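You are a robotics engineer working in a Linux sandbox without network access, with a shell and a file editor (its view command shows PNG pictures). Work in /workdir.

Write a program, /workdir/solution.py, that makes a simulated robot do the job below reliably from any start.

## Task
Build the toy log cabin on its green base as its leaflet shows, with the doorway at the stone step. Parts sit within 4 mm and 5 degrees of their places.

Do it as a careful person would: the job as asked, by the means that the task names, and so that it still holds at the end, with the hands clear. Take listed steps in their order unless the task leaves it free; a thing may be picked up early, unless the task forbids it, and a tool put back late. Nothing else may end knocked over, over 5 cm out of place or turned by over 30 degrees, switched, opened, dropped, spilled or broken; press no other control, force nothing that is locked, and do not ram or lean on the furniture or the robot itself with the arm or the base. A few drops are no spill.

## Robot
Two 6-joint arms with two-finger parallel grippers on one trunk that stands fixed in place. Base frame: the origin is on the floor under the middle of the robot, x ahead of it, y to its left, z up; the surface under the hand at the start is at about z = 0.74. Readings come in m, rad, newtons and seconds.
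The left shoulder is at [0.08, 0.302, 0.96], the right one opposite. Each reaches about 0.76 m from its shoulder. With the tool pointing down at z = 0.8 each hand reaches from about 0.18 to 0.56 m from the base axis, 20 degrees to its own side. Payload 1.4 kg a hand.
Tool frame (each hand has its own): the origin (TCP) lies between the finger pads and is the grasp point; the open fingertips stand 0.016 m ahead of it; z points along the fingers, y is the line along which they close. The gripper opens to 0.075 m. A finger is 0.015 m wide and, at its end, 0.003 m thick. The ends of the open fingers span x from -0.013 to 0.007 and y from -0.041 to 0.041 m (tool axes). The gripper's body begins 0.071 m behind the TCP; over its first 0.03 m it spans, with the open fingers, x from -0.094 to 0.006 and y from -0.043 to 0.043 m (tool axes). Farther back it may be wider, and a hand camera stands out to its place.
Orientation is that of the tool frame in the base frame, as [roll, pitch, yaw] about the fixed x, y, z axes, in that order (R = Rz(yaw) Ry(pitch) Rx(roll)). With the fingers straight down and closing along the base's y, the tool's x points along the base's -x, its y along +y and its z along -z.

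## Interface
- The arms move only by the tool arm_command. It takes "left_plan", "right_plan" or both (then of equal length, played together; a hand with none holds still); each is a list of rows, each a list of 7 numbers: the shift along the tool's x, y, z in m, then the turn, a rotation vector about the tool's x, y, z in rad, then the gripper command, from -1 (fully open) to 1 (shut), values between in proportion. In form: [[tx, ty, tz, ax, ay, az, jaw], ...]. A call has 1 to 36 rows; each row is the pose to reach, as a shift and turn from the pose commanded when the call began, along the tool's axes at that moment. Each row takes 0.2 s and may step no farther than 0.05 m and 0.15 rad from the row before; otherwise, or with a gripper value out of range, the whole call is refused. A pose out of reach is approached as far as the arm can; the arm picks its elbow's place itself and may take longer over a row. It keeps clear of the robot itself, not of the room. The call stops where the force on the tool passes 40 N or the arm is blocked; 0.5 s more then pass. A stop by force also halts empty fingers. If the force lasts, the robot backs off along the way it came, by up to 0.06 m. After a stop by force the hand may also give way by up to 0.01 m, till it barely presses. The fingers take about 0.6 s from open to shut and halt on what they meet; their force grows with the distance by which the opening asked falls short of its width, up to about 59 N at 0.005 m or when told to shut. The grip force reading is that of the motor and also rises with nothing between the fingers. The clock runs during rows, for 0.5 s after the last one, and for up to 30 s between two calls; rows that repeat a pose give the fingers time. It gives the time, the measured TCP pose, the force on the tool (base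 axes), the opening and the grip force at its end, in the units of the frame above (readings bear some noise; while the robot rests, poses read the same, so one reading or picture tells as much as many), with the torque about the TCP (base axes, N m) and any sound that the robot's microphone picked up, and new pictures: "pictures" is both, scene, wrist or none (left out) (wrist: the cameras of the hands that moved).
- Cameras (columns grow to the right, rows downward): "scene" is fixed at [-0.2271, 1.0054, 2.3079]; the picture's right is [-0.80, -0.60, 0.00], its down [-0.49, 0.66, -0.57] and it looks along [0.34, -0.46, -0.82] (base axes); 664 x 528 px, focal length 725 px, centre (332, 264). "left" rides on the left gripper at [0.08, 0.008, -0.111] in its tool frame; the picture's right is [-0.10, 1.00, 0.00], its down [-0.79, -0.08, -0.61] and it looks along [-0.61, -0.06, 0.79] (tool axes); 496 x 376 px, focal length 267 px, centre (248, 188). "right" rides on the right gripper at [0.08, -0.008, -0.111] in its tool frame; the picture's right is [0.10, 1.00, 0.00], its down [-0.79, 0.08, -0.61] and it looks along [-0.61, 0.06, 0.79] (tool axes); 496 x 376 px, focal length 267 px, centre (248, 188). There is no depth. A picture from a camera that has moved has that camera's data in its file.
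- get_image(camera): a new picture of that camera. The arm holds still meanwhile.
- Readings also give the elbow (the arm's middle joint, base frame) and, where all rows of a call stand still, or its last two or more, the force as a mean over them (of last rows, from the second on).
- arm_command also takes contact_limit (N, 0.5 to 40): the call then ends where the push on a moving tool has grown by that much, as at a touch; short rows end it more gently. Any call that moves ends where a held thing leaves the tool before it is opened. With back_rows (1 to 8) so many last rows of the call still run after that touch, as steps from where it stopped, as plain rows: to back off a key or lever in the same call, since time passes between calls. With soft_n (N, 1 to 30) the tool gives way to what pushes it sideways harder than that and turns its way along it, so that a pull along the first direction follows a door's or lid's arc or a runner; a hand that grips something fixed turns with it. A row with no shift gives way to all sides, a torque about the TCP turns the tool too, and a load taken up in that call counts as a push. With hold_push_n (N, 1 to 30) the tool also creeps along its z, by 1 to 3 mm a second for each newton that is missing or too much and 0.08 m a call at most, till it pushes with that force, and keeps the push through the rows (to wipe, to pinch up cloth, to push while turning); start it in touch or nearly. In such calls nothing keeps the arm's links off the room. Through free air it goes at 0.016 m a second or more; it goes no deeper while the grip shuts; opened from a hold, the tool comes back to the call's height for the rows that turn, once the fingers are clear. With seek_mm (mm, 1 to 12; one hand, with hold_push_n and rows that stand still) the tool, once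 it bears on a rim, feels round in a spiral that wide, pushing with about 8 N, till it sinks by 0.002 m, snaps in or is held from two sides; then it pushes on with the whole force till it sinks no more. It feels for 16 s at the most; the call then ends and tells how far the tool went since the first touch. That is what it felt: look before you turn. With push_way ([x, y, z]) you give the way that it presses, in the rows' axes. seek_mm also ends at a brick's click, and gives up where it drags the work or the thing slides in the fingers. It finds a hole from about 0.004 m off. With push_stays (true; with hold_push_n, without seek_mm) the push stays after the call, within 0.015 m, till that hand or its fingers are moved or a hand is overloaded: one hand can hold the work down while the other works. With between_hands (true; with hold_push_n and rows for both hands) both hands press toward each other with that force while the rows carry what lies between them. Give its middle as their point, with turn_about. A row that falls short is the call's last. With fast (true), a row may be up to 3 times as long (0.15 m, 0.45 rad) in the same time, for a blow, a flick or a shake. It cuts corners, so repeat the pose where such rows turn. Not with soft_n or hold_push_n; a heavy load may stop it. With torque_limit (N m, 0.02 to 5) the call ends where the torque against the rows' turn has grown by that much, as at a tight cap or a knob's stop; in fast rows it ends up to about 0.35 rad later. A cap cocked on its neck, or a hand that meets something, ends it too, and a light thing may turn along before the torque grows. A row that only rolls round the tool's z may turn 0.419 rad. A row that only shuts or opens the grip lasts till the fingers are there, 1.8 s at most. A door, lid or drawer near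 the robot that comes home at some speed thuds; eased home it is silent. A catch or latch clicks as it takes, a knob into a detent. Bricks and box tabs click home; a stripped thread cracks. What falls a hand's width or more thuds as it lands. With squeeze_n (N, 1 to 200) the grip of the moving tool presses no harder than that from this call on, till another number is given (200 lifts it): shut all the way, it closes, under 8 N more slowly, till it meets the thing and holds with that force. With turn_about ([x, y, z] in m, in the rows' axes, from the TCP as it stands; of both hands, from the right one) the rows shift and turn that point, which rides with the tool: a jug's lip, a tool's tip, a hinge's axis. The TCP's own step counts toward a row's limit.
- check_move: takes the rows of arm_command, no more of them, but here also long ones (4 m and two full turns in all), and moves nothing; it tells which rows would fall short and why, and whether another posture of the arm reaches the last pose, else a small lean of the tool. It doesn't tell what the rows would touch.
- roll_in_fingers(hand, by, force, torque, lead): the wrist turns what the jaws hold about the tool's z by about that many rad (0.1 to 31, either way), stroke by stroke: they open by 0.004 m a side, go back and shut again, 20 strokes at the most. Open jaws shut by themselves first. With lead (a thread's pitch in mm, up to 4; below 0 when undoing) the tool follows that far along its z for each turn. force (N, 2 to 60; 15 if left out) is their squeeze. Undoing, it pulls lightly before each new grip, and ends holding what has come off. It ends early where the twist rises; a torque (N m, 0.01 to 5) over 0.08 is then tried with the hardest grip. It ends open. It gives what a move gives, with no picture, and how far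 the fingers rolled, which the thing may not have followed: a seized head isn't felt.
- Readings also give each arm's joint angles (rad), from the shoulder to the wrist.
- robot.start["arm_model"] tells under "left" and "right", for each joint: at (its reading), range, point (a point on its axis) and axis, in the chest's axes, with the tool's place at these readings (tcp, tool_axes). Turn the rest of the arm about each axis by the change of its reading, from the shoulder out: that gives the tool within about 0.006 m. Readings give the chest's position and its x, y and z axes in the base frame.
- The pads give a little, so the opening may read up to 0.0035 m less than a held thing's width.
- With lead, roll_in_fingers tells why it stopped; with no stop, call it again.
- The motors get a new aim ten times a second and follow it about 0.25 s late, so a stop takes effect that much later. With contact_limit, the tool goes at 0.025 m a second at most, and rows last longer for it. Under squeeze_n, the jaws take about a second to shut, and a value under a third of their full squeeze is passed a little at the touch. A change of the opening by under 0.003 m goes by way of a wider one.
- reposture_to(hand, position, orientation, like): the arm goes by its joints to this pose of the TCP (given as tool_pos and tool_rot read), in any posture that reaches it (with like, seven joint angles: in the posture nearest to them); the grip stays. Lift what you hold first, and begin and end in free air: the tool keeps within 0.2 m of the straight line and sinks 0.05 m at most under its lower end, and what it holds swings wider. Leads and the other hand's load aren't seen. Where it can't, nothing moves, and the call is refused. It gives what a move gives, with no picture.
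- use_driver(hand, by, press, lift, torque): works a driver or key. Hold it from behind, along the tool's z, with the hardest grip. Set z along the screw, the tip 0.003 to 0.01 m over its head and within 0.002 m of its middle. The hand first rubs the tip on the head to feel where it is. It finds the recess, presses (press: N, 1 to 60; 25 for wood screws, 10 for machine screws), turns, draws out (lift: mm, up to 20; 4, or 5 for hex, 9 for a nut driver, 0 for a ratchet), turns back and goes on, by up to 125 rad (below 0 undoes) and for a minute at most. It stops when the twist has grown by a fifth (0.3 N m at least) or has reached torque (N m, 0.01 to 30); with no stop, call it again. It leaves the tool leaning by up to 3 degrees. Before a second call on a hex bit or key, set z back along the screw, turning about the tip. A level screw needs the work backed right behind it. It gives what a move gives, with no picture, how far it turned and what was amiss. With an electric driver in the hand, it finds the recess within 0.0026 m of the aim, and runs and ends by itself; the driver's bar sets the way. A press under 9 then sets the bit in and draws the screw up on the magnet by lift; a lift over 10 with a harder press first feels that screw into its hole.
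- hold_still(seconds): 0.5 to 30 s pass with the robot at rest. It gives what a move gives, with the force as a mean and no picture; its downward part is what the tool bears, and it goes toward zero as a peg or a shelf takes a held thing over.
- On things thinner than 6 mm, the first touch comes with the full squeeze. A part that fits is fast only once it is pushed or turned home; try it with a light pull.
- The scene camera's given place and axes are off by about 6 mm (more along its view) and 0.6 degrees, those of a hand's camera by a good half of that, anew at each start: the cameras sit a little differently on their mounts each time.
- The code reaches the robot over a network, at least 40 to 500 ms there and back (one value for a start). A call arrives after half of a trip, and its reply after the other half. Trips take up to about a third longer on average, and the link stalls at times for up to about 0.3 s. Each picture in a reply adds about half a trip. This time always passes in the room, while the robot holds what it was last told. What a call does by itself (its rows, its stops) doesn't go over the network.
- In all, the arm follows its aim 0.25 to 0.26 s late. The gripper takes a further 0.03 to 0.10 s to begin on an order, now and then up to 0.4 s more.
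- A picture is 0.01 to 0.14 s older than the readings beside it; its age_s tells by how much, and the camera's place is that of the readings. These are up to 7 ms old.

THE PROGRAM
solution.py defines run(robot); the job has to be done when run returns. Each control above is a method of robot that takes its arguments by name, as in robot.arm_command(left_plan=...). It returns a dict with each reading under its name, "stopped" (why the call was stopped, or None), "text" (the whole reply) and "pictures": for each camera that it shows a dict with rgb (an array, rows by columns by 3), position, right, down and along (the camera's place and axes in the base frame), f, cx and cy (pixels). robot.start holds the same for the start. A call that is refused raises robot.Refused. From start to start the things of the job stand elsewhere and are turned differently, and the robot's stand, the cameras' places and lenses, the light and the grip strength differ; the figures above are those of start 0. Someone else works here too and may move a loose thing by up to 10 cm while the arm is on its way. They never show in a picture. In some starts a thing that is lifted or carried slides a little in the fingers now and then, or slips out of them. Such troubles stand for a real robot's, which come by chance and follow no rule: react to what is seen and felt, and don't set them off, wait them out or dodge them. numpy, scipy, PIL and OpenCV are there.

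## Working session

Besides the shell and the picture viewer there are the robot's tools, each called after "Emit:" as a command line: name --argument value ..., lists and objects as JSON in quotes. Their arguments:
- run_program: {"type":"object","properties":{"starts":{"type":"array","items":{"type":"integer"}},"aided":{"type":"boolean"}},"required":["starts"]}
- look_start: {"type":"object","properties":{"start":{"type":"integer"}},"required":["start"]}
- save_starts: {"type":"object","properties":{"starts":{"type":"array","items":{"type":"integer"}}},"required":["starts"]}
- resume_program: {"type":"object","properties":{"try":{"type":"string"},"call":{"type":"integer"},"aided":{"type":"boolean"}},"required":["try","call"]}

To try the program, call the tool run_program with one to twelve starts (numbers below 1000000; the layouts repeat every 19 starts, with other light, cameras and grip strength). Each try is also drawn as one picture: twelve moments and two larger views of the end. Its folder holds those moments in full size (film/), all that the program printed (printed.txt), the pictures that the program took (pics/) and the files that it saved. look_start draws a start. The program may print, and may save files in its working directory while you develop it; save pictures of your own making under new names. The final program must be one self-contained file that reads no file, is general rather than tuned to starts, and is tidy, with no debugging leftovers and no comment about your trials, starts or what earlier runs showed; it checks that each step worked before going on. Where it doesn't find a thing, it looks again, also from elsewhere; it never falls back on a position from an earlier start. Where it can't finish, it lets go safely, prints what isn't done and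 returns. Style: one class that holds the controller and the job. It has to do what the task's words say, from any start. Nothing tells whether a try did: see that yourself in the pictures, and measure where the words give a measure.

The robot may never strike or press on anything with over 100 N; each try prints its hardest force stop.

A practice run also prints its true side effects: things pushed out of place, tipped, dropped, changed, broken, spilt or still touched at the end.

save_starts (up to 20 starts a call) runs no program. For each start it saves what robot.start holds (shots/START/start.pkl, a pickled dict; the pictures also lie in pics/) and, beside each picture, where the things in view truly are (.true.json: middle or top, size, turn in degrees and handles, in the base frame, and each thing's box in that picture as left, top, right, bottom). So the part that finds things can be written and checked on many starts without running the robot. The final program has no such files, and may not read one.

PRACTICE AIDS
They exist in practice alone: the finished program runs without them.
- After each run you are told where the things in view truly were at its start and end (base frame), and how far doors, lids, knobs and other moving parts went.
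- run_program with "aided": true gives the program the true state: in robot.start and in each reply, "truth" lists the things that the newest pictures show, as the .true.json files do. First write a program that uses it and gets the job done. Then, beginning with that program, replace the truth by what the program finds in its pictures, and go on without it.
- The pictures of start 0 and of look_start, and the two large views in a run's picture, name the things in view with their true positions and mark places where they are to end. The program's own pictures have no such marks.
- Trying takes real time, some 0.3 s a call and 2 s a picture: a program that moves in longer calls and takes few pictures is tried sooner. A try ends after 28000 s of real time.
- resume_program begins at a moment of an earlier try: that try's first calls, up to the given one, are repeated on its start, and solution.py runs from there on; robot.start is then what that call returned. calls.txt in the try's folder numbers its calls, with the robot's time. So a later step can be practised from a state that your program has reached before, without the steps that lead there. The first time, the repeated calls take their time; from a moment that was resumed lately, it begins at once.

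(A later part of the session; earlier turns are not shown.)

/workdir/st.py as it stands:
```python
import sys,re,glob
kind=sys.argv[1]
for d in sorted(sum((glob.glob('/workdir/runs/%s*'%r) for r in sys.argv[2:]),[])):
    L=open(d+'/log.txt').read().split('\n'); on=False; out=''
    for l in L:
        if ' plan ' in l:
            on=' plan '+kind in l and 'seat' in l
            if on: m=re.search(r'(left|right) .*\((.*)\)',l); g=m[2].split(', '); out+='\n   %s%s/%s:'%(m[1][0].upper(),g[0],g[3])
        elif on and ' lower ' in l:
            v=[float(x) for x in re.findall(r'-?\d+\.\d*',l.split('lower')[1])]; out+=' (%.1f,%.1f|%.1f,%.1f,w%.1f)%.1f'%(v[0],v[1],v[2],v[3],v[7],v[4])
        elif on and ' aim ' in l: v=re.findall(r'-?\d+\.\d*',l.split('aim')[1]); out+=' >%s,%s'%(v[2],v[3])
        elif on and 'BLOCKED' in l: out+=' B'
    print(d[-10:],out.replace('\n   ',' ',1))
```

```bash
cd /workdir; cat src/i_plan.py src/z_run.py src/f_look.py
```

```text
    # Planning.

    def rate(self, arm, part, places, obstacles, among, picking=False):
        """The cost of some of the grips on a part, at each of these places and in each of its turns."""
        tools, entries, rises, openings, swings = (
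            grip_values(part.kind, name) for name in ('tool', 'entry', 'rise', 'opening', 'swings'))
        places = (places[:, None] @ part.solid.symmetries)[:, :, None]
        costs = np.zeros((*places.shape[:2], len(tools))) + np.where(among, 0, np.inf)
        if picking:
            chosen = np.isfinite(costs) & swings
            swung = carry_balls((places @ entries @ inv(tools))[chosen], part_balls(part.solid))
            costs[chosen] = np.where(room_between(swung, obstacles + self.fixtures).min(1) > 0, 0, np.inf)
            tools = entries
        low, leeway = places @ tools, 0.4 if picking else 0.22
        for hands in (low, pose(way_out(low) * (rises[:, None] + 0.01)) @ low):
            angles, chosen = np.zeros((*costs.shape, 6)), np.isfinite(costs)
            angles[chosen], reached = self.solve(arm, hands[chosen])
            costs[chosen] += np.where(reached, (np.maximum(0.9 - angles[chosen, 2], 0) / leeway) ** 2, np.inf)
            for opening in np.unique(openings[np.isfinite(costs).any((0, 1))]):
                chosen = np.isfinite(costs) & (openings == opening)
                room = self.room(arm, angles[chosen], opening, obstacles, loaded=False)
                costs[chosen] += np.where(room > MM, (np.maximum(0.006 - room, 0) / 0.003) ** 2, np.inf)
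        chosen = np.isfinite(costs)
        costs[chosen] += 2 * (room_between(carry_balls(hands[chosen], SIGHT), self.fixtures).min(1) < 0)
        return costs

    def rate_pick(self, arm, part, among, seat=None):
        """The cost of the grips on a part where it lies, now or when a seat's turn has come."""
        costs = self.rate(arm, part, self.place(part)[None], self.obstacles(part, seat), among, picking=True)[0]
        return costs + grip_values(part.kind, 'cost') + part.failures[arm]

    def rate_put(self, arm, part, seat, among):
        goal = self.place(self.base) @ seat.place
        costs = self.rate(arm, part, goal[None], self.obstacles(part, seat), among)[0]
        return costs + grip_values(part.kind, 'doubt') + 2 * self.setbacks[seat, arm]

    def best_move(self, arm, part, here, there, **target):
        """The cheapest way to take a part to a seat or a spot, given the costs of the grips at both ends."""
        costs = here[:, None] + there
        first, second, index = np.unravel_index(costs.argmin(), costs.shape)
        turn, grip = part.solid.symmetries[first], Record(**vars(grips_for(part.kind)[index]))
        grip.tool, grip.entry = turn @ grip.tool, turn @ grip.entry
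        choice = np.full(here.shape, False)
        choice[first, index] = True
        return Record(cost=costs.min(), arm=arm, part=part, grip=grip, choice=choice,
                      turn=part.solid.symmetries[second] @ inv(turn), **target)

    def free_spots(self, part):
        """Places on the table, in reach of an arm, where a part has room all round."""
        x, y, yaw = np.array(list(product(np.arange(0.27, 0.6, 0.04), np.arange(-0.4, 0.45, 0.04),
                                          range(0, 360, 30)))).T
        spots = pose(np.c_[x, y, 0 * x + TABLE_Z - part.solid.low[2]]) @ turned('z', yaw)
        balls = carry_balls(spots, part_balls(part.solid))
        room = room_between(balls, self.obstacles(part) + self.fixtures).min(1)
        cells = ((balls[..., :2] - CELLS[0, :2]) / CELL).round().astype(int)
        free = grown(self.table.reshape(len(CELL_X), -1) >= 0, -4)[cells[..., 0], cells[..., 1]].all(1)
        chosen = np.flatnonzero(free & (room > 0.012) & (np.hypot(x - 0.06, abs(y) - 0.3) < 0.52))
        return spots[self.random.permutation(chosen)[:150]]

    def relays(self, part, seat, picks):
        """Moves that set a part down on a free spot; their cost includes the way on to its seat.

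        A fallen part is stood up there, or else laid so that it can be.
        """
        def cheapest(costs):
            return np.isfinite(costs.min(0)) & (costs.min(0) <= np.sort(costs.min(0))[9])

        spots, rights, onward, moves = self.free_spots(part), grip_values(part.kind, 'rights'), [], []
        for arm in self.arms:
            puts = grip_values(part.kind, 'cost') + (np.where([rights], 8, np.inf) if rights.any() else
                                                     self.rate_put(arm, part, seat, ~grip_values(part.kind, 'swings')))
            costs = self.rate(arm, part, spots, self.obstacles(part, seat), cheapest(puts))
            onward.append((costs + puts.min(0)).min((1, 2)))
        ends = [(spots, ~rights, np.min(onward, 0))]
        ends += [(stood_up(part.kind, spots), rights, np.zeros(len(spots)))] if rights.any() else []
        for (arm, here), (places, among, rests) in product(picks.items(), ends):
            costs = self.rate(arm, part, places, self.obstacles(part), cheapest(np.where(among, here, np.inf)))
            for spot, there, rest in zip(places, costs, rests):
                detour = 3 + 2 * norm((spot - self.place(part))[:2, 3]) + min(rest, 40)
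                moves.append(self.best_move(arm, part, here, there + detour, seat=None, spot=spot))
        return moves

    def plan(self, seat, parts, straight=True):
        """The best move toward a seat: straight there if that is allowed, or first to a spot."""
        moves = []
        for limit in (4, np.inf):
            among = grip_values(parts[0].kind, 'cost') < limit
            picks = {part: {arm: self.rate_pick(arm, part, among) for arm in self.arms} for part in parts}
            for arm in self.arms if straight else ():
                puts = self.rate_put(arm, parts[0], seat, among)
                moves += [self.best_move(arm, part, picks[part][arm], puts, seat=seat) for part in parts]
            if any(move.cost < 7 for move in moves):
                break
        else:
            part = min(parts, key=lambda part: np.min(list(picks[part].values())))
            moves += self.relays(part, seat, picks[part])
        return cheapest_of(moves)

    def last_seat(self, part):
        return [seat for seat in self.seats if part.kind.endswith(seat.kind)][-1]

    def is_endangered(self, part):
        """Whether the growing cabin will make a loose part much harder to pick up than it is now."""
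        def ease(limit, seat=None):
            return min(self.rate_pick(arm, part, grip_values(part.kind, 'cost') < limit, seat).min()
                       for arm in self.arms)

        part.handy = part.handy or part.moves > 0 or ease(3, self.last_seat(part)) < 5
        return not part.handy and ease(np.inf, self.last_seat(part)) > ease(np.inf) + 4

    def next_move(self, seat):
        """What to do for an open seat: clear it, rescue a part that will be walled in, or fill it."""
        for part in sorted((part for part in self.parts if part.seat), key=lambda part: -part.seat.step):
            if part.seat.step > seat.step:
                return self.plan(part.seat, [part], straight=False)
        for part in self.loose():
            if not part.kind.endswith(seat.kind) and self.is_endangered(part):
                move = self.plan(self.last_seat(part), [part], straight=False)
                if move:
                    return move
        parts = [part for part in self.parts if part.seat is seat] or self.loose(seat.kind)
        upright = [part for part in parts if part.kind not in FALLS]
        move = self.plan(seat, upright or parts, straight=bool(upright))
        balls = np.array([carry_balls(self.place(part), part_balls(part.solid)) for part in parts])
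        gaps = {part: room_between(balls, [(part.solid, self.place(part))]).min()
                for part in self.loose() if part not in parts}
        for part in sorted(gaps, key=gaps.get):
            if move is None and gaps[part] < 0.04:
                move = self.plan(self.last_seat(part), [part], straight=False)
        return move

    def seat_place(self, seat):
        """A seat's pose on the base, shifted with the parts that it rests on."""
        points, shifts = carry(seat.place, seat.bearings), np.zeros(seat.bearings.shape)
        for below in self.parts:
            if below.seat and below.seat.step < seat.step:
                inside = np.max([depth_in(hull, carry(inv(below.due), points)) for hull in below.solid.hulls], 0)
                shifts[inside > -MM] = (carry(self.local(below) @ inv(below.due), points) - points)[inside > -MM]
        shifts -= np.clip(shifts, -seat.slack, seat.slack)
        span = points[-1] - points[0]
        yaw = np.cross(span, shifts[-1] - shifts[0])[2] / (span @ span + 1e-9)
        return pose(points.mean(0) + shifts.mean(0), yaw * UP) @ pose(-points.mean(0)) @ seat.place

    # The job.

    def open_seats(self):
        return [seat for seat in self.seats if not any(part.seat is seat and part.seated for part in self.parts)]

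    def carry_out(self, move):
        arm, part, seat = move.arm, move.part, move.seat
        self.note('plan', part.kind, arm.name, round(move.cost, 1), self.place(part)[:2, 3], move.grip.label, 'seat %d' % self.seats.index(seat) if seat else move.spot[:2, 3])  # DEV
        try:
            if not self.pick(arm, part, move.grip):
                part.failures[arm] += 2 * move.choice
            elif not self.put(move):
                self.set_aside(move)
                self.setbacks[seat, arm] += 1
                below = [other for other in self.parts if other.seat and seat and other.seat.step == seat.step - 1]
                self.doubt(below)
                self.inspect(arm, below)
            elif seat:
                self.inspect(arm, self.neighbours(seat), 1 + self.ends_step(seat))
        except Slipped:
            self.note('SLIPPED')  # DEV
            self.let_go(arm, None)
            self.forget(part)
            self.back_off(arm, UP, 0.04)

    def build(self):
        tries = Counter()
        while self.open_seats():
            seat = self.open_seats()[0]
            self.checkpoint(seat)  # DEV
            tries[seat] += 1
            if tries[seat] > 16:
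                raise GiveUp(f'a {seat.kind} could not be seated')
            if not self.searched:
                self.search()
            known = self.loose(seat.kind) or any(part.seat is seat for part in self.parts)
            move = self.next_move(seat) if known else None
            if move:
                self.carry_out(move)
            else:
                tries[seat] += 4
                for part in self.loose(seat.kind):
                    self.forget(part)
                self.rouse(1)

    def clear_hands(self):
        """Lowers what a hand still holds till it rests, lets go, and takes both hands away."""
        for arm in self.arms:
            if arm.held:
                with suppress(Slipped):
                    self.press(arm, arm.held, self.place(arm.held)[2, 3] - 0.02)
                self.let_go(arm, None)
                self.back_off(arm, UP, 0.05)
        for arm in sorted(self.arms, key=lambda arm: arm.parked):
            self.park(arm)

    def run(self):
        try:
            if self.base is not None:  # DEV
                self.survey = lambda: None  # DEV
            self.survey()
            self.build()
        except (GiveUp, self.robot.Refused) as reason:
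            print(f'Not finished: {reason}. Not in place:', ', '.join(seat.kind for seat in self.open_seats()))
        with suppress(GiveUp, self.robot.Refused):
            self.clear_hands()


def run(robot):
    CabinBuilder(robot).run()

    def observe(self, arm, picture, focus=None):
        """Brings all that is known into line with a picture; the part in focus gets more care."""
        view = self.view_from(arm, picture)
        if self.base is None and not self.find_base(view, arm):
            return
        self.cov[arm.slot, arm.slot][-6:, -6:] += np.diag(DRIFT / 5) ** 2
        if arm.held:
            self.refresh(arm.held)
        areas = {part: (self.outline(view, arm, part) & ~view.hidden).sum() for part in self.things()}
        bodies = [arm.hand] + [part for part in areas if areas[part] > 40]
        trust = np.array([arm.held is None] + [True] * (len(bodies) - 1), float)
        cabin = np.array([self.base in (body, body.parent) for body in bodies])
        loose = np.array([body in self.loose() for body in bodies])
        prior, cov = self.mean, self.cov
        landmark = max((part for part in areas if part.parent is None), key=areas.get)
        start = self.take_hint(view, arm, landmark) if areas[landmark] > 300 else prior
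        fit = self.match(view, arm, bodies, trust, REACHES, prior)
        astray = areas[self.base] > 4000 and fit.support[cabin].max() < 0.25

        # If the loose parts are off along with the cabin, the fault lies with the arm.
        if astray:
            self.mean, self.cov = prior, cov.copy()
            self.loosen(arm, ARM_ERRORS)
            hint = self.take_hint(view, arm, self.base)
            other = self.match(view, arm, bodies, trust, REACHES, prior)
            self.note('astray', other.support[cabin].max(), other.found[loose].sum(), fit.found[loose].sum())  # DEV
            if other.support[cabin].max() > 0.4 and other.found[loose].sum() > fit.found[loose].sum() + 25:
                start, fit, cov, astray = hint, other, self.cov, False
            self.mean, self.cov = fit.mean, cov

        absent = np.array([0] + [self.absence(view, arm, body) for body in bodies[1:]])
        self.note('fit', [(b.kind, round(q, 2), round(a, 2)) for b, q, a in zip(bodies, fit.support, absent)])  # DEV
        least = np.array([0.3 if body is focus else 0.5 for body in bodies]) * loose
        gone = is_gone(absent, fit.support) | (fit.support < least) | (cabin & astray)
        if gone.any():
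            self.mean, trust = start, trust * ~gone
            fit = self.match(view, arm, bodies, trust, REACHES, prior)
        self.cov = fit.cov
        for body, share, found, lack in zip(bodies, fit.support, fit.found, absent):
            there = not is_gone(lack, share)
            body.support, body.found = share * there, found * there
        if astray:
            self.refit(view, arm, bodies, trust, self.base)
        self.base.lost = astray and self.base.support < 0.25
        if focus in bodies and focus.support < focus.expected:
            self.refit(view, arm, bodies, trust, focus)
            focus.expected = np.clip(focus.support - 0.1, 0.25, 0.7)
        for part in self.loose():
            if part in bodies and is_gone(self.absence(view, arm, part), part.support):
                self.forget(part)
        if focus in self.loose('log') and upright_kind(focus.kind) in self.lost:
            self.check_roll(view, arm, focus)
        if arm.held is None:
            self.discover(view, arm)
        self.weed_out()

    def refresh(self, part):
        """Each picture shows a held part alike, so only a clear shift is kept from the last one."""
        shift = self.mean[part.slot]
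        self.reset(part, part.parent, moved(part.anchor, shift - np.clip(shift, -part.play, part.play)), part.play)

    def forget(self, part):
        """Strikes a part off the list, and makes the table round its last place worth a look."""
        self.note('forget', part.kind)  # DEV
        self.parts.remove(part)
        self.lost.add(upright_kind(part.kind))
        self.rouse(0.1 + 2 * (norm(CELLS[:, :2] - self.place(part)[:2, 3], axis=1) < 0.15))

    def weed_out(self):
        """Of two loose parts that would take up the same room, forgets the shorter or the less sure one."""
        kept = []
        for part in sorted(self.loose(), key=lambda part: (part.solid.high[0], part.support), reverse=True):
            core = np.linspace(-0.7, 0.7, 5)[:, None] * part.solid.high * [1, 0, 0] + (part.solid.low[2] + 0.008) * UP
            if room_between(carry_balls(self.place(part), np.c_[core, np.zeros(5)])[None], kept).min() < -0.003:
                self.forget(part)
            else:
                kept.append((part.solid, self.place(part)))

    def rouse(self, interest):
        self.interest, self.searched = self.interest + interest * IN_REACH, False
        for arm in self.arms:
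            arm.views = None

    def loose(self, kind=''):
        return [part for part in self.parts if part.parent is None and part.kind.endswith(kind)]

    def missing(self):
        return Counter(seat.kind for seat in SEATS) - Counter(upright_kind(part.kind) for part in self.parts)

    def maybe_fallen(self, kinds):
        """The fallen shapes worth looking for: those of parts that were once seen and are missing now."""
        return [kind for kind in FALLS if upright_kind(kind) in self.lost & set(self.missing()) & set(kinds) - set(LOGS)]

    def check_roll(self, view, arm, log):
        """Replaces a loose log by one that lies rolled over, or the reverse, if that fits clearly better."""
        place = self.place(log)
        for kind, yaw in product([kind for kind in SHAPES if upright_kind(kind) == upright_kind(log.kind)], (0, 180)):
            self.add_part(view, arm, 1, kind, level(place, TABLE_Z - SHAPES[kind].low[2]) @ turned('z', yaw))

    def things(self):
        return [self.base, *self.parts] if self.base else []

    def absence(self, view, arm, body):
        """The share of a body's outline in which the ground shows."""
        labels = view.labels[grown(self.outline(view, arm, body), -1) & ~view.hidden]
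        return ((labels == TABLE) | ((labels == GREEN) & (body is not self.base))).sum() / (len(labels) + 30)

    def shift_by_colour(self, view, arm, body, steps):
        """The place in the camera's frame, near the known one, where a body covers its colour best."""
        others = [self.outline(view, arm, part) for part in self.parts if part is not body]
        worth = colour_worth(view, body.solid.colour, np.any([view.hidden, *others], 0))
        return climb(view, worth, body.solid.bulk, self.relate(arm.camera, [body])[0][0], steps)[1]

    def take_hint(self, view, arm, body):
        """Where the camera's place is too unsure for edges, moves the state by a body's patch of colour. Gives it."""
        (place,), effect = self.relate(arm.camera, [body])
        doubt = effect @ self.cov @ effect.T
        if np.sqrt(np.trace(doubt[:3, :3])) * view.focal / norm(place[:3, 3]) < 6:
            return self.mean
        steps = np.diag(spread(8, 8, 6, 2, 2, 3))[range(6) if body is self.base else [0, 1]]
        found = self.shift_by_colour(view, arm, body, steps)
        sigma = spread(2, 2, 2, 1.5, 1.5, 1) if body is self.base else spread(2, 2, 9, 9, 9, 9)
        miss, cov = twist_to(place, found), self.cov
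        if miss @ inv(doubt + np.diag(sigma ** 2)) @ miss < 36:
            self.assume(arm.camera, body, found, sigma)
        self.cov = cov
        return self.mean

    def refit(self, view, arm, bodies, trust, part):
        """Fits a part afresh from several starts, and keeps the best fit if it is clearly better.

        The farther a fit has a held part slide from where it was gripped, the more edges have to bear it out.
        """
        def slide():
            shift = (part.grip.tool @ self.local(part))[:3, 3] if part is arm.held else np.zeros(3)
            return norm(shift) + max(shift[2], 0)

        index = bodies.index(part)
        trust = np.where(np.arange(len(bodies)) == index, 1, trust)
        sigma, ways = spread(4, 2, 4, 4, 6, 3) if part.parent else spread(5, 5, 0.2, 1, 0.2, 5), [0, 1, 5]
        starts = [self.local(part)]
        if part is self.base:
            sigma = spread(16, 16, 0.1, 0.05, 0.05, 6)
        elif part is arm.held:
            sigma, ways = np.where(part.sliding, 4, 2) * part.play, np.flatnonzero(part.sliding)
            starts += [inv(part.grip.tool) @ pose(-drop * MM * UP) for drop in range(0, 21, 5)]
        along = np.eye(3)[ways[0]] * MM
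        shifts = [-5 * along, 5 * along, 5 * MM * UP, -14 * along, 14 * along]
        starts += [starts[0] @ pose(shift) for shift in shifts[:5 if part.parent else 2]]
        found = self.place(arm.camera) @ self.shift_by_colour(view, arm, part, np.diag(sigma)[ways])
        mean, cov, slid = self.mean, self.cov, slide()
        best = (max(part.support + 0.1, 0.35), mean, cov, part.anchor)
        for count, start in enumerate([inv(self.place(part.parent)) @ found, *starts]):
            if best[0] > 0.85 or (count > 2 and part.support > 0.6):
                break
            self.mean, self.cov = mean.copy(), cov.copy()
            self.reset(part, part.parent, start, sigma)
            fit = self.match(view, arm, bodies, trust, REACHES[1:], self.mean)
            self.note('refit', part.kind, round(fit.support[index], 2), fit.found[index], part.found, twist_to(starts[0], self.local(part)) / UNIT)  # DEV
            needed = (0.95 + 40 * np.clip(slide() - slid, 0, 0.01)) * part.found
            if fit.support[index] > best[0] and fit.found[index] > needed and self.absence(view, arm, part) < 0.25:
                part.support, part.found, slid = fit.support[index], fit.found[index], slide()
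                best = (part.support, self.mean, fit.cov, start)
        _, self.mean, self.cov, part.anchor = best

    def find_base(self, view, arm):
        if ((view.labels == GREEN) & ~view.hidden).sum() < 8000:
            return False
        camera = self.place(arm.camera)
        misfit, place = recognise_base(view, camera, view.hidden)
        self.note('base', round(misfit, 2))  # DEV
        step = silhouette(view, shape(SHAPES['base'].pieces[1:2]), place)
        if misfit < 0.15 and (step & ~view.hidden & (view.labels > GREEN)).sum() > max(200, 0.6 * step.sum()):
            self.base = self.new_frame(None, level(camera @ place, TABLE_Z), spread(40, 40, 0.1, 0.05, 0.05, 10),
                                       kind='base', solid=SHAPES['base'], support=1, lost=False)
        return self.base is not None

    def discover(self, view, arm):
        """Adds the loose parts that are not known well, and maps the free table.

        A part has to show whole, but for an end at the table's very front, under the robot's trunk.
        """
        sure = [part for part in self.things() if part is self.base or part.parent or part.support > 0.8]
        known = grown(np.any([self.outline(view, arm, part) for part in sure], 0), 3)
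        cut = view.hidden.copy()
        cut[[0, -1]] = cut[:, [0, -1]] = True
        camera, ground_shows = self.place(arm.camera), known | (view.labels == TABLE)
        odd = np.zeros_like(cut)
        for colours, kinds, size in (([WOOD, BROWN, RED], KINDS[:-1], 0.25),
                                     ([GREY], KINDS[-1:], 0.09 * ('chimney' in self.missing()))):
            patches = grown(grown(np.isin(view.labels, colours) & ~known & ~view.hidden, -1), 1)
            blobs = cv2.connectedComponents(patches.astype(np.uint8))[1]
            for index in np.flatnonzero(np.bincount(blobs.ravel())[1:] > 120) + 1:
                blob = blobs == index
                ring = grown(blob, 5) & ~grown(blob, 2) & ~cut
                if not ring.any() or ground_shows[ring].mean() < 0.7:
                    continue
                corners = ground(view, camera, np.argwhere(blob)[::20, ::-1], TABLE_Z)
                if norm(corners - camera[:3, 3], axis=1).max() < 2.4 * (camera[2, 3] - TABLE_Z):
                    odd |= blob & (norm(np.ptp(corners, axis=0)) < size)
                    cuts = ground(view, camera, np.argwhere(grown(blob, 3) & cut)[:, ::-1], TABLE_Z + 0.01)
                    if (cuts[:, 0] < TABLE_FRONT + 0.025).all() and (norm(cuts - cuts[:1], axis=1) < 0.06).all():
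                        for group in filter(None, (kinds, self.maybe_fallen(kinds))):
                            self.add_part(view, arm, *recognise(view, camera, blob, known | cut, group))
        known = grown(np.any([self.outline(view, arm, part) for part in self.things()], 0), 4)
        self.map_table(view, camera, cut, known, grown(odd & ~known, -3))

    def add_part(self, view, arm, score, kind, place):
        """Takes a guess for a part if its edges bear it out better than those of a part known there."""
        if score < 0.7:
            return
        mean, cov = self.mean, self.cov
        part = self.new_frame(None, place, spread(8, 8, 0.2, 1, 0.2, 8), kind=kind, solid=SHAPES[kind],
                              seat=None, seated=False, handy=False, moves=0, failures=defaultdict(float))
        fit = self.match(view, arm, [arm.hand, part], np.arange(2), (5, 3, 2), self.mean)
        part.support, self.cov = fit.support[1], fit.cov
        middle = np.array([[(*place[:3, 3], 0)]])
        rivals = [other for other in self.loose() if room_between(middle, [(other.solid, self.place(other))]) < 0.003]
        self.note('new', kind, round(score, 2), round(part.support, 2), len(rivals))  # DEV
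        if part.support < max([0.7] + [other.support + 0.05 for other in rivals]):
            self.mean, self.cov = mean, cov
        elif [other.kind for other in rivals] == [kind]:
            same = rivals[0]
            turns = part.solid.symmetries
            turn = turns[np.trace(inv(self.place(same)) @ self.place(part) @ turns, axis1=1, axis2=2).argmax()]
            self.reset(same, part, turn, np.zeros(6))
            self.hand_over(same, None)
            same.support, self.mean, self.cov = part.support, self.mean[:-6], self.cov[:-6, :-6]
        else:
            self.parts = [other for other in self.parts if other not in rivals] + [part]

    def map_table(self, view, camera, cut, known, odd):
        """Notes where the table shows. Round odd patches, which no known part explains, interest grows."""
        points = carry(inv(camera), CELLS)
        x, y = np.clip(project(view, points), 0, view.size - 1).astype(int).T
        seen = ~cut[y, x] & (norm(points, axis=1) < 2.5 * (camera[2, 3] - TABLE_Z))
        self.table += np.where(view.labels[y, x] == TABLE, 1, -0.3 * ~known[y, x]) * seen
        round_odd = grown((seen & odd[y, x]).reshape(len(CELL_X), -1), 7).ravel()
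        self.interest = np.where(round_odd, 3, self.interest * np.where(seen, 0.08, 1))
```

```bash
cd /workdir; python3 st.py ridge 026 | head -120; cat build.sh; cat src/dev.py
```

```text
26_start72  R-14/20: (-0.5,-0.4|-0.2,0.4,w0.1)5.1 (0.2,0.7|-0.5,0.4,w0.1)4.8 >-1.0,0.0 (-0.6,0.0|-3.3,-1.0,w0.1)14.5 >1.75,0.0 (-0.7,0.2|-1.6,0.4,w0.1)7.5 (-0.6,0.1|-0.9,-0.1,w0.1)3.3
26_start73  L-14/30: (0.7,0.6|0.4,0.6,w0.1)7.1 (0.2,-0.2|1.0,-0.5,w-0.1)5.5 >-1.25,0.0 (0.2,-0.1|0.4,0.0,w-0.1)0.9
26_start74  L-14/10: (0.0,-0.1|-0.1,-0.5,w0.1)6.1 (0.4,-0.2|-0.4,-0.5,w-0.1)0.5
26_start75  R-14/0: (0.3,0.1|-0.1,0.7,w-0.1)8.9 (0.5,0.9|-0.8,0.1,w-0.1)8.6 >-0.75,0.0 (-0.0,0.3|-1.3,0.8,w-0.1)8.9 (-0.2,1.0|-1.6,0.2,w-0.1)8.8 >1.0,0.0 (-0.0,0.8|-1.3,1.1,w-0.4)8.9 (-0.5,1.2|-1.9,0.2,w-0.0)8.7 >1.75,0.0 (-0.1,0.7|-1.3,0.8,w-0.2)9.0 (-0.4,0.9|-1.8,0.1,w-0.1)8.9 >-1.5,0.0 (0.1,0.2|-3.2,-1.1,w0.7)14.6 >-1.5,-0.25 (-0.3,0.3|-3.3,-0.4,w0.2)14.6 >2.25,0.0 B (3.7,-2.9|5.0,1.1,w-0.1)9.2 >-0.25,0.0 (2.9,-1.7|3.8,2.4,w-0.4)9.2
   L-14/20: (0.0,0.0|1.8,-0.8,w-0.2)15.0 >0.0,0.0 (0.1,-0.3|1.1,-1.7,w-0.9)15.4 >-0.25,0.25 (0.2,0.0|2.5,-1.6,w-0.2)15.5 >0.0,0.0 (0.3,-0.4|2.5,-1.7,w-0.0)15.5 >-0.25,0.75 (0.1,-0.1|2.5,-1.2,w-0.1)13.6 >0.0,-0.75 (-0.4,0.1|2.2,-0.9,w0.1)15.4 >-0.25,0.75 (0.4,0.7|2.4,-0.8,w0.1)6.6 (0.6,0.1|1.4,-0.4,w0.1)5.5 >-1.75,0.75 (-0.3,0.5|0.1,0.4,w-0.0)0.9
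   R-14/0: (-0.0,0.3|0.5,-0.2,w0.2)8.1 (-0.4,-0.1|-0.9,-0.5,w-0.1)0.8
   R-14/0: (0.7,0.4|1.8,0.6,w0.3)12.2 >0.0,-0.25 (0.1,0.2|0.5,-0.3,w0.3)5.4 (0.0,-0.6|-1.1,-0.4,w0.2)3.8 >-0.75,-0.25 (-0.1,0.1|0.3,0.4,w0.1)2.8
   R-14/0: (0.2,0.2|-0.2,-0.6,w0.1)7.0 (0.6,-0.0|-0.7,0.3,w0.1)4.3 >-0.75,0.0 (0.1,-0.4|0.4,-0.1,w-0.1)2.8
   R-14/0: (0.1,0.4|-0.3,-0.6,w0.2)5.3 (0.2,-0.5|-2.5,-0.6,w0.3)1.2
26_start76  L0/40: (-0.1,0.4|-0.4,1.3,w-0.0)7.3 (0.3,0.4|0.5,0.9,w0.3)-0.0
26_start77  L0/30: (-2.0,0.3|-0.7,0.7,w0.2)13.0 >0.0,-0.75 (-0.8,0.1|-2.4,1.2,w0.1)6.6 (0.1,0.2|-1.1,0.6,w0.1)0.4
26_start78  L0/40: (0.9,-0.2|0.5,0.3,w0.4)8.7 (-0.4,-0.1|0.1,0.4,w0.6)0.0
26_start79  R-14/20: (0.3,-0.1|0.3,-0.7,w0.3)11.3 >0.0,0.0 (-0.4,-0.1|-0.5,0.5,w-0.1)7.7 (-0.1,-0.0|-0.8,0.4,w0.2)0.4
26_start80  R-14/10: (-0.0,0.2|-0.2,1.7,w0.3)4.5 (1.0,1.0|0.1,2.0,w0.4)-2.1
26_start81  L0/30: (-0.5,0.3|-2.5,-0.3,w0.1)12.7 >0.0,-0.75 (0.2,0.1|-1.0,-1.9,w0.2)11.8 >0.0,1.25 (0.2,0.1|0.1,-1.4,w0.1)9.7 >0.0,-1.5 (-0.7,0.5|-0.9,-1.6,w-0.1)12.3 >0.0,-2.0 (1.9,1.4|1.3,1.9,w0.1)6.8 (-0.4,0.6|-0.6,0.8,w0.1)3.7
26_start82 
26_start83  L-30/40: (-0.5,0.4|-0.8,1.5,w-0.4)10.0 >0.0,-0.25 (-0.4,-0.2|4.0,1.6,w-0.1)15.8 >0.0,0.0 (-0.5,0.0|-0.3,-0.8,w-0.0)5.9 (-0.0,0.1|0.4,0.3,w-0.1)2.9
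   L-14/10: (0.3,0.1|0.2,-0.6,w0.2)5.2 (0.3,-0.0|-0.3,-0.6,w0.1)0.1
#!/bin/bash
# build.sh dev [resume-state] | final
cd /workdir
if [ "$1" = final ]; then cat src/[a-z]_*.py | grep -v '# DEV$' > solution.py
else (cat src/[a-z]_*.py src/dev.py; echo "RESUME = '$2'"; cat src/extra.py 2>/dev/null) > solution.py; fi
python3 -m py_compile solution.py && wc -l solution.py


# ---- development hooks ----
import io, os, pickle, time, traceback, types
UNIT = spread(1, 1, 1, 1, 1, 1)
np.set_printoptions(precision=1, suppress=True, linewidth=200)


def draw(rgb, s, k=2):
    im = cv2.resize(rgb[..., ::-1].astype(np.uint8), None, fx=k, fy=k, interpolation=cv2.INTER_CUBIC)
    for p, f, c in zip(s.pixels, s.found, s.edges.coloured):
        cv2.circle(im, tuple(((p * k - .5) * 8).astype(int).tolist()), 6, ((0, 255, 0) if c else (255, 255, 0)) if f else ((0, 0, 255) if c else (255, 0, 255)), -1, cv2.LINE_AA, 3)
    return im


class Saver(pickle.Pickler):
    def persistent_id(self, o):
        if o is Record: return ('R',)
        if isinstance(o, Record):
            for k, v in SHAPES.items():
                if o is v: return ('S', k)
            for i, v in enumerate(SEATS):
                if o is v: return ('T', i)


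class Loader(pickle.Unpickler):
    def persistent_load(self, p):
        return {'R': lambda: Record, 'S': lambda: SHAPES[p[1]], 'T': lambda: SEATS[p[1]], 'B': lambda: SHAPES['robot'], 'U': lambda: SHAPES['unseen']}[p[0]]()


class Spy:
    def __init__(s, robot): s.r, s.start, s.Refused, s.calls, s.last, s.log = robot, robot.start, robot.Refused, 0, robot.start, []
    def __getattr__(s, name):
        def call(**kw):
            r = getattr(s.r, name)(**kw); s.calls += 1
            if name != 'check_move': s.last = r
            s.log.append((s.calls, name, kw, {k: v for k, v in r.items() if k not in ('pictures',)}))
            return r
        return call


class Dev(CabinBuilder):
    n = 0; lines = None; saving = True; quiet = True
    def note(self, *a):
        def f(x):
            if isinstance(x, list) and x and isinstance(x[0], tuple): return ' '.join('%s:%s%s' % (y[0][:3], y[1], '/%s' % y[2] if y[2] > .03 else '') for y in x)
            if isinstance(x, np.ndarray) and x.shape == (2,): return str(x.round(3).tolist())
            return str(x)
        line = 'c%d p%d ' % (getattr(self.robot, 'calls', 0), self.n) + ' '.join(map(f, a))
        if self.lines is not None: self.lines.append(line)
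        if self.saving: open('live.txt', 'a').write(line + '\n')
        if not self.quiet: print(line)
    def state(self):
        return {k: (v.astype(np.float32) if k in ('table', 'interest') else v) for k, v in vars(self).items() if k not in ('robot', 'shown', 'first', 'last_view', 'lines', 'quiet', 'saving', 'survey')}
    def dump(self, name, *more):
        with open(name, 'wb') as f: Saver(f).dump((self.state(), *more))
    def checkpoint(self, seat):
        if self.saving: self.dump('st/seat%02d_c%d.pkl' % (self.seats.index(seat), self.robot.calls))
    def match(self, *a):
        r = super().match(*a)
        if getattr(self, 'first', None) is None: self.first = self.shown
        return r
    def observe(self, arm, picture, focus=None):
        self.n += 1; self.first = None
        if self.saving:
            p = dict(picture); p['rgb'] = cv2.imencode('.png', p['rgb'])[1]
            self.dump('st/%03d.pkl' % self.n, arm, p, focus)
        before = self.place(arm.hand); t = time.process_time()
        super().observe(arm, picture, focus)
        self.note('seen', arm.name, '%.1fs' % (time.process_time() - t), twist_to(before, self.place(arm.hand)) / UNIT, *(['held', twist_to(arm.held.anchor, self.local(arm.held)) / UNIT] if arm.held else []))
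        if self.saving and self.first is not None: cv2.imwrite('st/%03d.jpg' % self.n, draw(picture['rgb'], self.first)[:560])


def restore(path, robot=None):
    with open(path, 'rb') as f: state, *more = Loader(f).load()
    b = Dev.__new__(Dev); vars(b).update(state); b.robot = robot
    return b, *more


def run(robot):
    os.makedirs('st', exist_ok=True)
    spy = Spy(robot); pickle.dump({k: v for k, v in robot.start.items() if k != 'pictures'}, open('start.pkl', 'wb'))
    if RESUME:
        b = restore(RESUME, spy)[0]; spy.calls = int(RESUME.split('_c')[-1][:-4])
    else: b = Dev(spy)
    b.lines = []; t = time.time()
    try: b.run()
    except Exception: print(traceback.format_exc()[-1500:])
    finally:
        open('log.txt', 'w').write('\n'.join(b.lines) + '\n'); b.dump('end.pkl'); pickle.dump(spy.log, open('calls.pkl', 'wb'))
        print('pictures', b.n, 'calls', spy.calls, 'clock', spy.last['clock'], 'real', round(time.time() - t), 'parts', len(b.parts))
```

```bash
cd /workdir; cat src/a_geometry.py
```

```text
"""Builds the toy log cabin.

The hand cameras are matched against models of the parts, edge by edge. One Kalman filter
holds the places of the parts together with the errors of the arms and the camera mounts.
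Each part is gripped so that both its pick and its place are in reach, steered over its seat
by sight, lowered, and checked after the fingers have let go.
"""
from collections import Counter, defaultdict
from contextlib import suppress
from functools import lru_cache
from itertools import accumulate, product

import cv2
import numpy as np
from numpy.linalg import inv, norm

MM = 1e-3
DEG = np.pi / 180
TABLE_Z, TABLE_FRONT = 0.74, 0.13
UP = np.array([0.0, 0.0, 1.0])
CROSS = np.cross(np.eye(3), np.eye(3)[:, None]).reshape(3, 9)


class Record:
    """Named values."""

    def __init__(self, **values):
        vars(self).update(values)


# Rigid motions. A pose is a 4 x 4 matrix, a twist is a shift followed by a rotation vector.

def skew(v):
    return (v @ CROSS).reshape(*v.shape, 3)


def unit(v):
    return v / np.maximum(norm(v, axis=-1, keepdims=True), 1e-12)


def pose(shift=(0, 0, 0), turn=(0, 0, 0)):
    shift, turn = np.broadcast_arrays(np.asarray(shift, float), np.asarray(turn, float))
    angle, k = norm(turn, axis=-1)[..., None, None] / np.pi, skew(turn)
    result = np.tile(np.eye(4), (*shift.shape[:-1], 1, 1))
    result[..., :3, :3] += np.sinc(angle) * k + np.sinc(angle / 2) ** 2 / 2 * (k @ k)
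    result[..., :3, 3] = shift
    return result


def turned(axis, degrees):
    return pose(turn=np.multiply.outer(np.asarray(degrees) * DEG, np.eye(3)['xyz'.index(axis)]))


def moved(start, twist):
    twist = np.asarray(twist, float)
    return start @ pose(twist[..., :3], twist[..., 3:])


def twist_to(start, end):
    """The twist, in the axes of start, that leads from start to end."""
    d = inv(start) @ end
    sine = (d[..., [2, 0, 1], [1, 2, 0]] - d[..., [1, 2, 0], [2, 0, 1]]) / 2
    cosine = (d[..., 0, 0] + d[..., 1, 1] + d[..., 2, 2] - 1) / 2
    angle = np.arctan2(norm(sine, axis=-1), cosine)
    return np.concatenate([d[..., :3, 3], unit(sine + 1e-15) * angle[..., None]], -1)


def adjoint(frame):
    turn = frame[:3, :3]
    return np.block([[turn, skew(frame[:3, 3]) @ turn], [np.zeros((3, 3)), turn]])


def carry(frame, points):
    """Points (n x 3) given in a frame, or in each of many, in the axes of its parent."""
    return points @ np.swapaxes(frame[..., :3, :3], -1, -2) + frame[..., None, :3, 3]


def spread(x, y, z, roll, pitch, yaw):
    """A size for each way of moving, given in mm and degrees."""
    return np.array([x * MM, y * MM, z * MM, roll * DEG, pitch * DEG, yaw * DEG])


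# Shapes: unions of convex pieces, drawn up in mm.

TABLE, GREEN, WOOD, BROWN, RED, GREY, STONE, FINGER, HIDDEN = range(9)


def piece(low, high, colour):
    """The convex solid between two polygons with matching corners."""
    low, high = np.array(low) * MM, np.array(high) * MM
    middle, count = (low + high).mean(0) / 2, len(low)
    sides = unit(np.cross(np.roll(low, -1, 0) - low, high - low))
    sides *= np.sign(((low - middle) * sides).sum(1))[:, None]
    cap = unit(np.cross(low[1] - low[0], low[2] - low[0]))
    cap = np.tile(cap * np.sign((high[0] - low[0]) @ cap), (count, 1))
    normals = np.vstack([sides, -cap[0], cap[0]])
    edges = np.stack([np.vstack([low, low, high]),
                      np.vstack([high, np.roll(low, -1, 0), np.roll(high, -1, 0)]),
                      np.vstack([sides, sides, sides]),
                      np.vstack([np.roll(sides, 1, 0), -cap, cap])], 1)
    return Record(corners=np.vstack([low, high]), normals=normals, edges=edges, colour=colour,
                  offsets=(normals * np.vstack([low, low[0], high[0]])).sum(1))


def prism(outline, axis, span, colour, at=(0, 0, 0)):
    outline = np.array(outline, float)
    return piece(*[np.insert(outline, axis, end, 1) + at for end in span], colour)


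def block(x, y, z, colour):
    return prism([(x[0], y[0]), (x[1], y[0]), (x[1], y[1]), (x[0], y[1])], 2, z, colour)


def both(size):
    return (-size, size)


def box_round(pieces):
    corners = np.vstack([p.corners for p in pieces]) / MM
    return block(*zip(corners.min(0), corners.max(0)), HIDDEN)


def shape(pieces, hulls=None, turns=2):
    """The hulls stand for the shape in tests for room, and the first of them is its bulk."""
    hulls = hulls or [box_round(pieces)]
    corners = np.unique(np.vstack([p.corners for p in pieces]).round(6), axis=0)
    bulk = corners[depth_in(hulls[0], corners) > -0.1 * MM]
    low, high = corners.min(0), corners.max(0)
    return Record(pieces=pieces, hulls=hulls, corners=corners, bulk=bulk, low=low, high=high,
                  edges=np.vstack([p.edges for p in pieces]), colour=pieces[0].colour,
                  symmetries=turned('z', np.arange(turns) * 360 / turns))


def depth_in(part, points):
    """How deep each point lies inside a convex piece; below zero outside."""
    return (part.offsets - points @ part.normals.T).min(-1)


def log_pieces(half, notches, axis=0, at=(0, 0, 0), bottom=-99):
    """A round log with flats, and with notches from above and below."""
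    cuts = [-half, *[notch + side for notch in notches for side in both(11.25)], half]
    pieces = []
    for i, span in enumerate(zip(cuts, cuts[1:])):
        top, corners = (4.75, 5) if i % 2 else (9.5, 9)
        angles = np.linspace(*np.arcsin(np.array([max(-top, bottom), top]) / 10.45), corners)
        side = 10.45 * np.c_[np.cos(angles), np.sin(angles)]
        pieces.append(prism(np.vstack([side, side[::-1] * [-1, 1]]), axis, span, WOOD, at))
    return pieces


def base_shape():
    plate = block(both(110), (-105, 85), (0, 20), GREEN)
    step = block(both(21.5), (-73.6, -54.4), (20, 26), STONE)
    path = block(both(12), (-104, -73.6), (20, 21), HIDDEN)
    sills = [log_pieces(67, both(40), 1, (x, 0, 22.2), -2.2) for x in both(55)]
    return shape([plate, step, path, *sills[0], *sills[1]], [plate, step, *map(box_round, sills)])


def gable_shape():
    slope = [(6.8, 4), (66.2, 4), (66.2, 15), (6.8, 49.4)]
    lip = [(66.2, 4), (76, 4), (76, 18.5), (70, 21.7), (66.2, 15)]
    foot = [(51.3, 0), (76, 0), (76, 4), (51.3, 4)]
    pieces = [block(both(6.8), both(8.9), (4, 39.1), BROWN), block(both(28.7), both(8.9), (0, 4), BROWN)]
    pieces += [prism(np.array(outline) * [side, 1], 1, both(8.9), BROWN)
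               for side in both(1) for outline in (slope, lip, foot)]
    half = np.array([(76, 0), (76, 19), (70, 22), (7, 50)])
    return shape(pieces, [prism(np.vstack([half, half[::-1] * [-1, 1]]), 1, both(8.9), HIDDEN)])


def ridge_shape():
    beam = [block(both(82), both(6), (3.8, 21.7), BROWN)]
    beam += [block(x, both(6), (0, 3.8), BROWN) for x in ((-82, -65.5), both(44.5), (65.5, 82))]
    peg = block(both(3.3), both(3.3), (21.7, 33.5), BROWN)
    return shape([*beam, peg], [box_round(beam), peg])


def roof_shape():
    ribs = [block((x - 2.7, x + 2.7), both(33.25), (4.8, 12.1), RED) for x in range(-76, 77, 38)]
    cleats = [block((x - 3.5, x + 3.5), both(27.6), (-6.4, 0), RED) for x in both(39.7)]
    return shape([block(both(82), both(33.25), (0, 4.8), RED), *ribs, *cleats])


def chimney_shape():
    pieces, cap = [block(both(10.9), both(10.9), (0, 25.9), GREY)], (25.9, 30.5)
    for rim in ((4.15, 13), (-13, -4.15)):
        pieces += [block(rim, both(13), cap, GREY), block(both(4.15), rim, cap, GREY)]
    return shape(pieces, turns=4)


def stand_shape(outline, half):
    solid = [prism(outline, 1, both(half), HIDDEN)]
    return shape(solid, solid)


def shape_at(frame, solid):
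    def piece_at(part):
        corners, normals = carry(frame, part.corners), part.normals @ frame[:3, :3].T
        edges = np.hstack([carry(frame, part.edges[:, :2]), part.edges[:, 2:] @ frame[:3, :3].T])
        return Record(corners=corners, normals=normals, edges=edges, colour=part.colour,
                      offsets=(normals @ corners.T).max(1))

    return shape([*map(piece_at, solid.pieces)], [*map(piece_at, solid.hulls)], turns=1)


def upright_kind(kind):
    return kind.split('fallen ')[-1]


SHAPES = {'long log': shape(log_pieces(82, both(55))), 'medium log': shape(log_pieces(67, both(40))),
          'short log': shape(log_pieces(27, [0])), 'gable': gable_shape(), 'ridge beam': ridge_shape(),
          'roof panel': roof_shape(), 'chimney': chimney_shape(), 'base': base_shape(),
          'leaflet': stand_shape([(0, 0), (300, 0), (150, 285)], 215),
          'unseen': stand_shape([(0, 0), (600, 0), (160, 300)], 400),
          'robot': shape([block((-200, 170), both(440), (795, 855), HIDDEN)])}

# A part that has fallen on its side is a shape of its own, with its top toward +y. A log may also rest halfway.
LOGS = ['long log', 'medium log', 'short log']
FALLS = {'fallen ' + kind: pose((0, -middle * MM, 0)) @ turned('x', -roll)
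         for kind, middle, roll in (('gable', 25, 90), ('ridge beam', 11, 90), ('chimney', 15, 85.4))}
FALLS.update({way + kind: turned('x', -roll) for kind in LOGS for way, roll in (('fallen ', 76), ('half fallen ', 44))})
SHAPES.update({kind: shape_at(frame, SHAPES[upright_kind(kind)]) for kind, frame in FALLS.items()})

# Sections of a finger: z, front x, back x, and inner and outer y beyond half the opening.
FINGER_SECTIONS = np.array([[16, 5.2, -5.1, 0, 2.6], [11.9, 5.5, -10.4, 0, 3.2],
                            [-10.6, 5.2, -29.2, 0.6, 7.5], [-30, 5.6, -43.3, 1.4, 15.2],
                            [-54, 4.9, -57, 2, 26]])


def finger_rings(width, side):
    return np.array([[(x, side * (y + width / MM / 2), z)
                      for x, y in ((front, inner), (back, inner), (back, outer), (front, outer))]
                     for z, front, back, inner, outer in FINGER_SECTIONS])


@lru_cache(64)
def hand_shape(width):
    rings = [finger_rings(width, side) for side in both(1)]
    return shape([piece(a, b, FINGER) for ring in rings for a, b in zip(ring, ring[1:])]
                 + [block((-94, 7), both(75), (-100, -54), HIDDEN)])


@lru_cache(64)
def hand_balls(width):
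    """Centres and radii of balls that stand for the hand in tests for room, the fingers first."""
    balls = []
    for side in both(1):
        rings = finger_rings(width, side) + [0, 0, 3]
        for ring in np.vstack([rings, (rings[1:-1] + rings[2:]) / 2]):
            count = int((ring[0, 0] - ring[1, 0]) / 8) + 2
            balls += [(*p, 0) for a, b in (ring[:2], ring[2:]) for p in np.linspace(a, b, count)]
    reach = max(43, width / MM / 2 + 20)
    balls += [(x, y, z, 11) for x in np.linspace(-86, -2, 6) for y in np.linspace(-reach, reach, 6)
              for z in (-72, -88)]
    balls += [(84, 0, -115, 19), (50, 0, -115, 10), (20, 0, -115, 10), (-44, 0, -130, 38)]
    return np.array(balls) * MM
```

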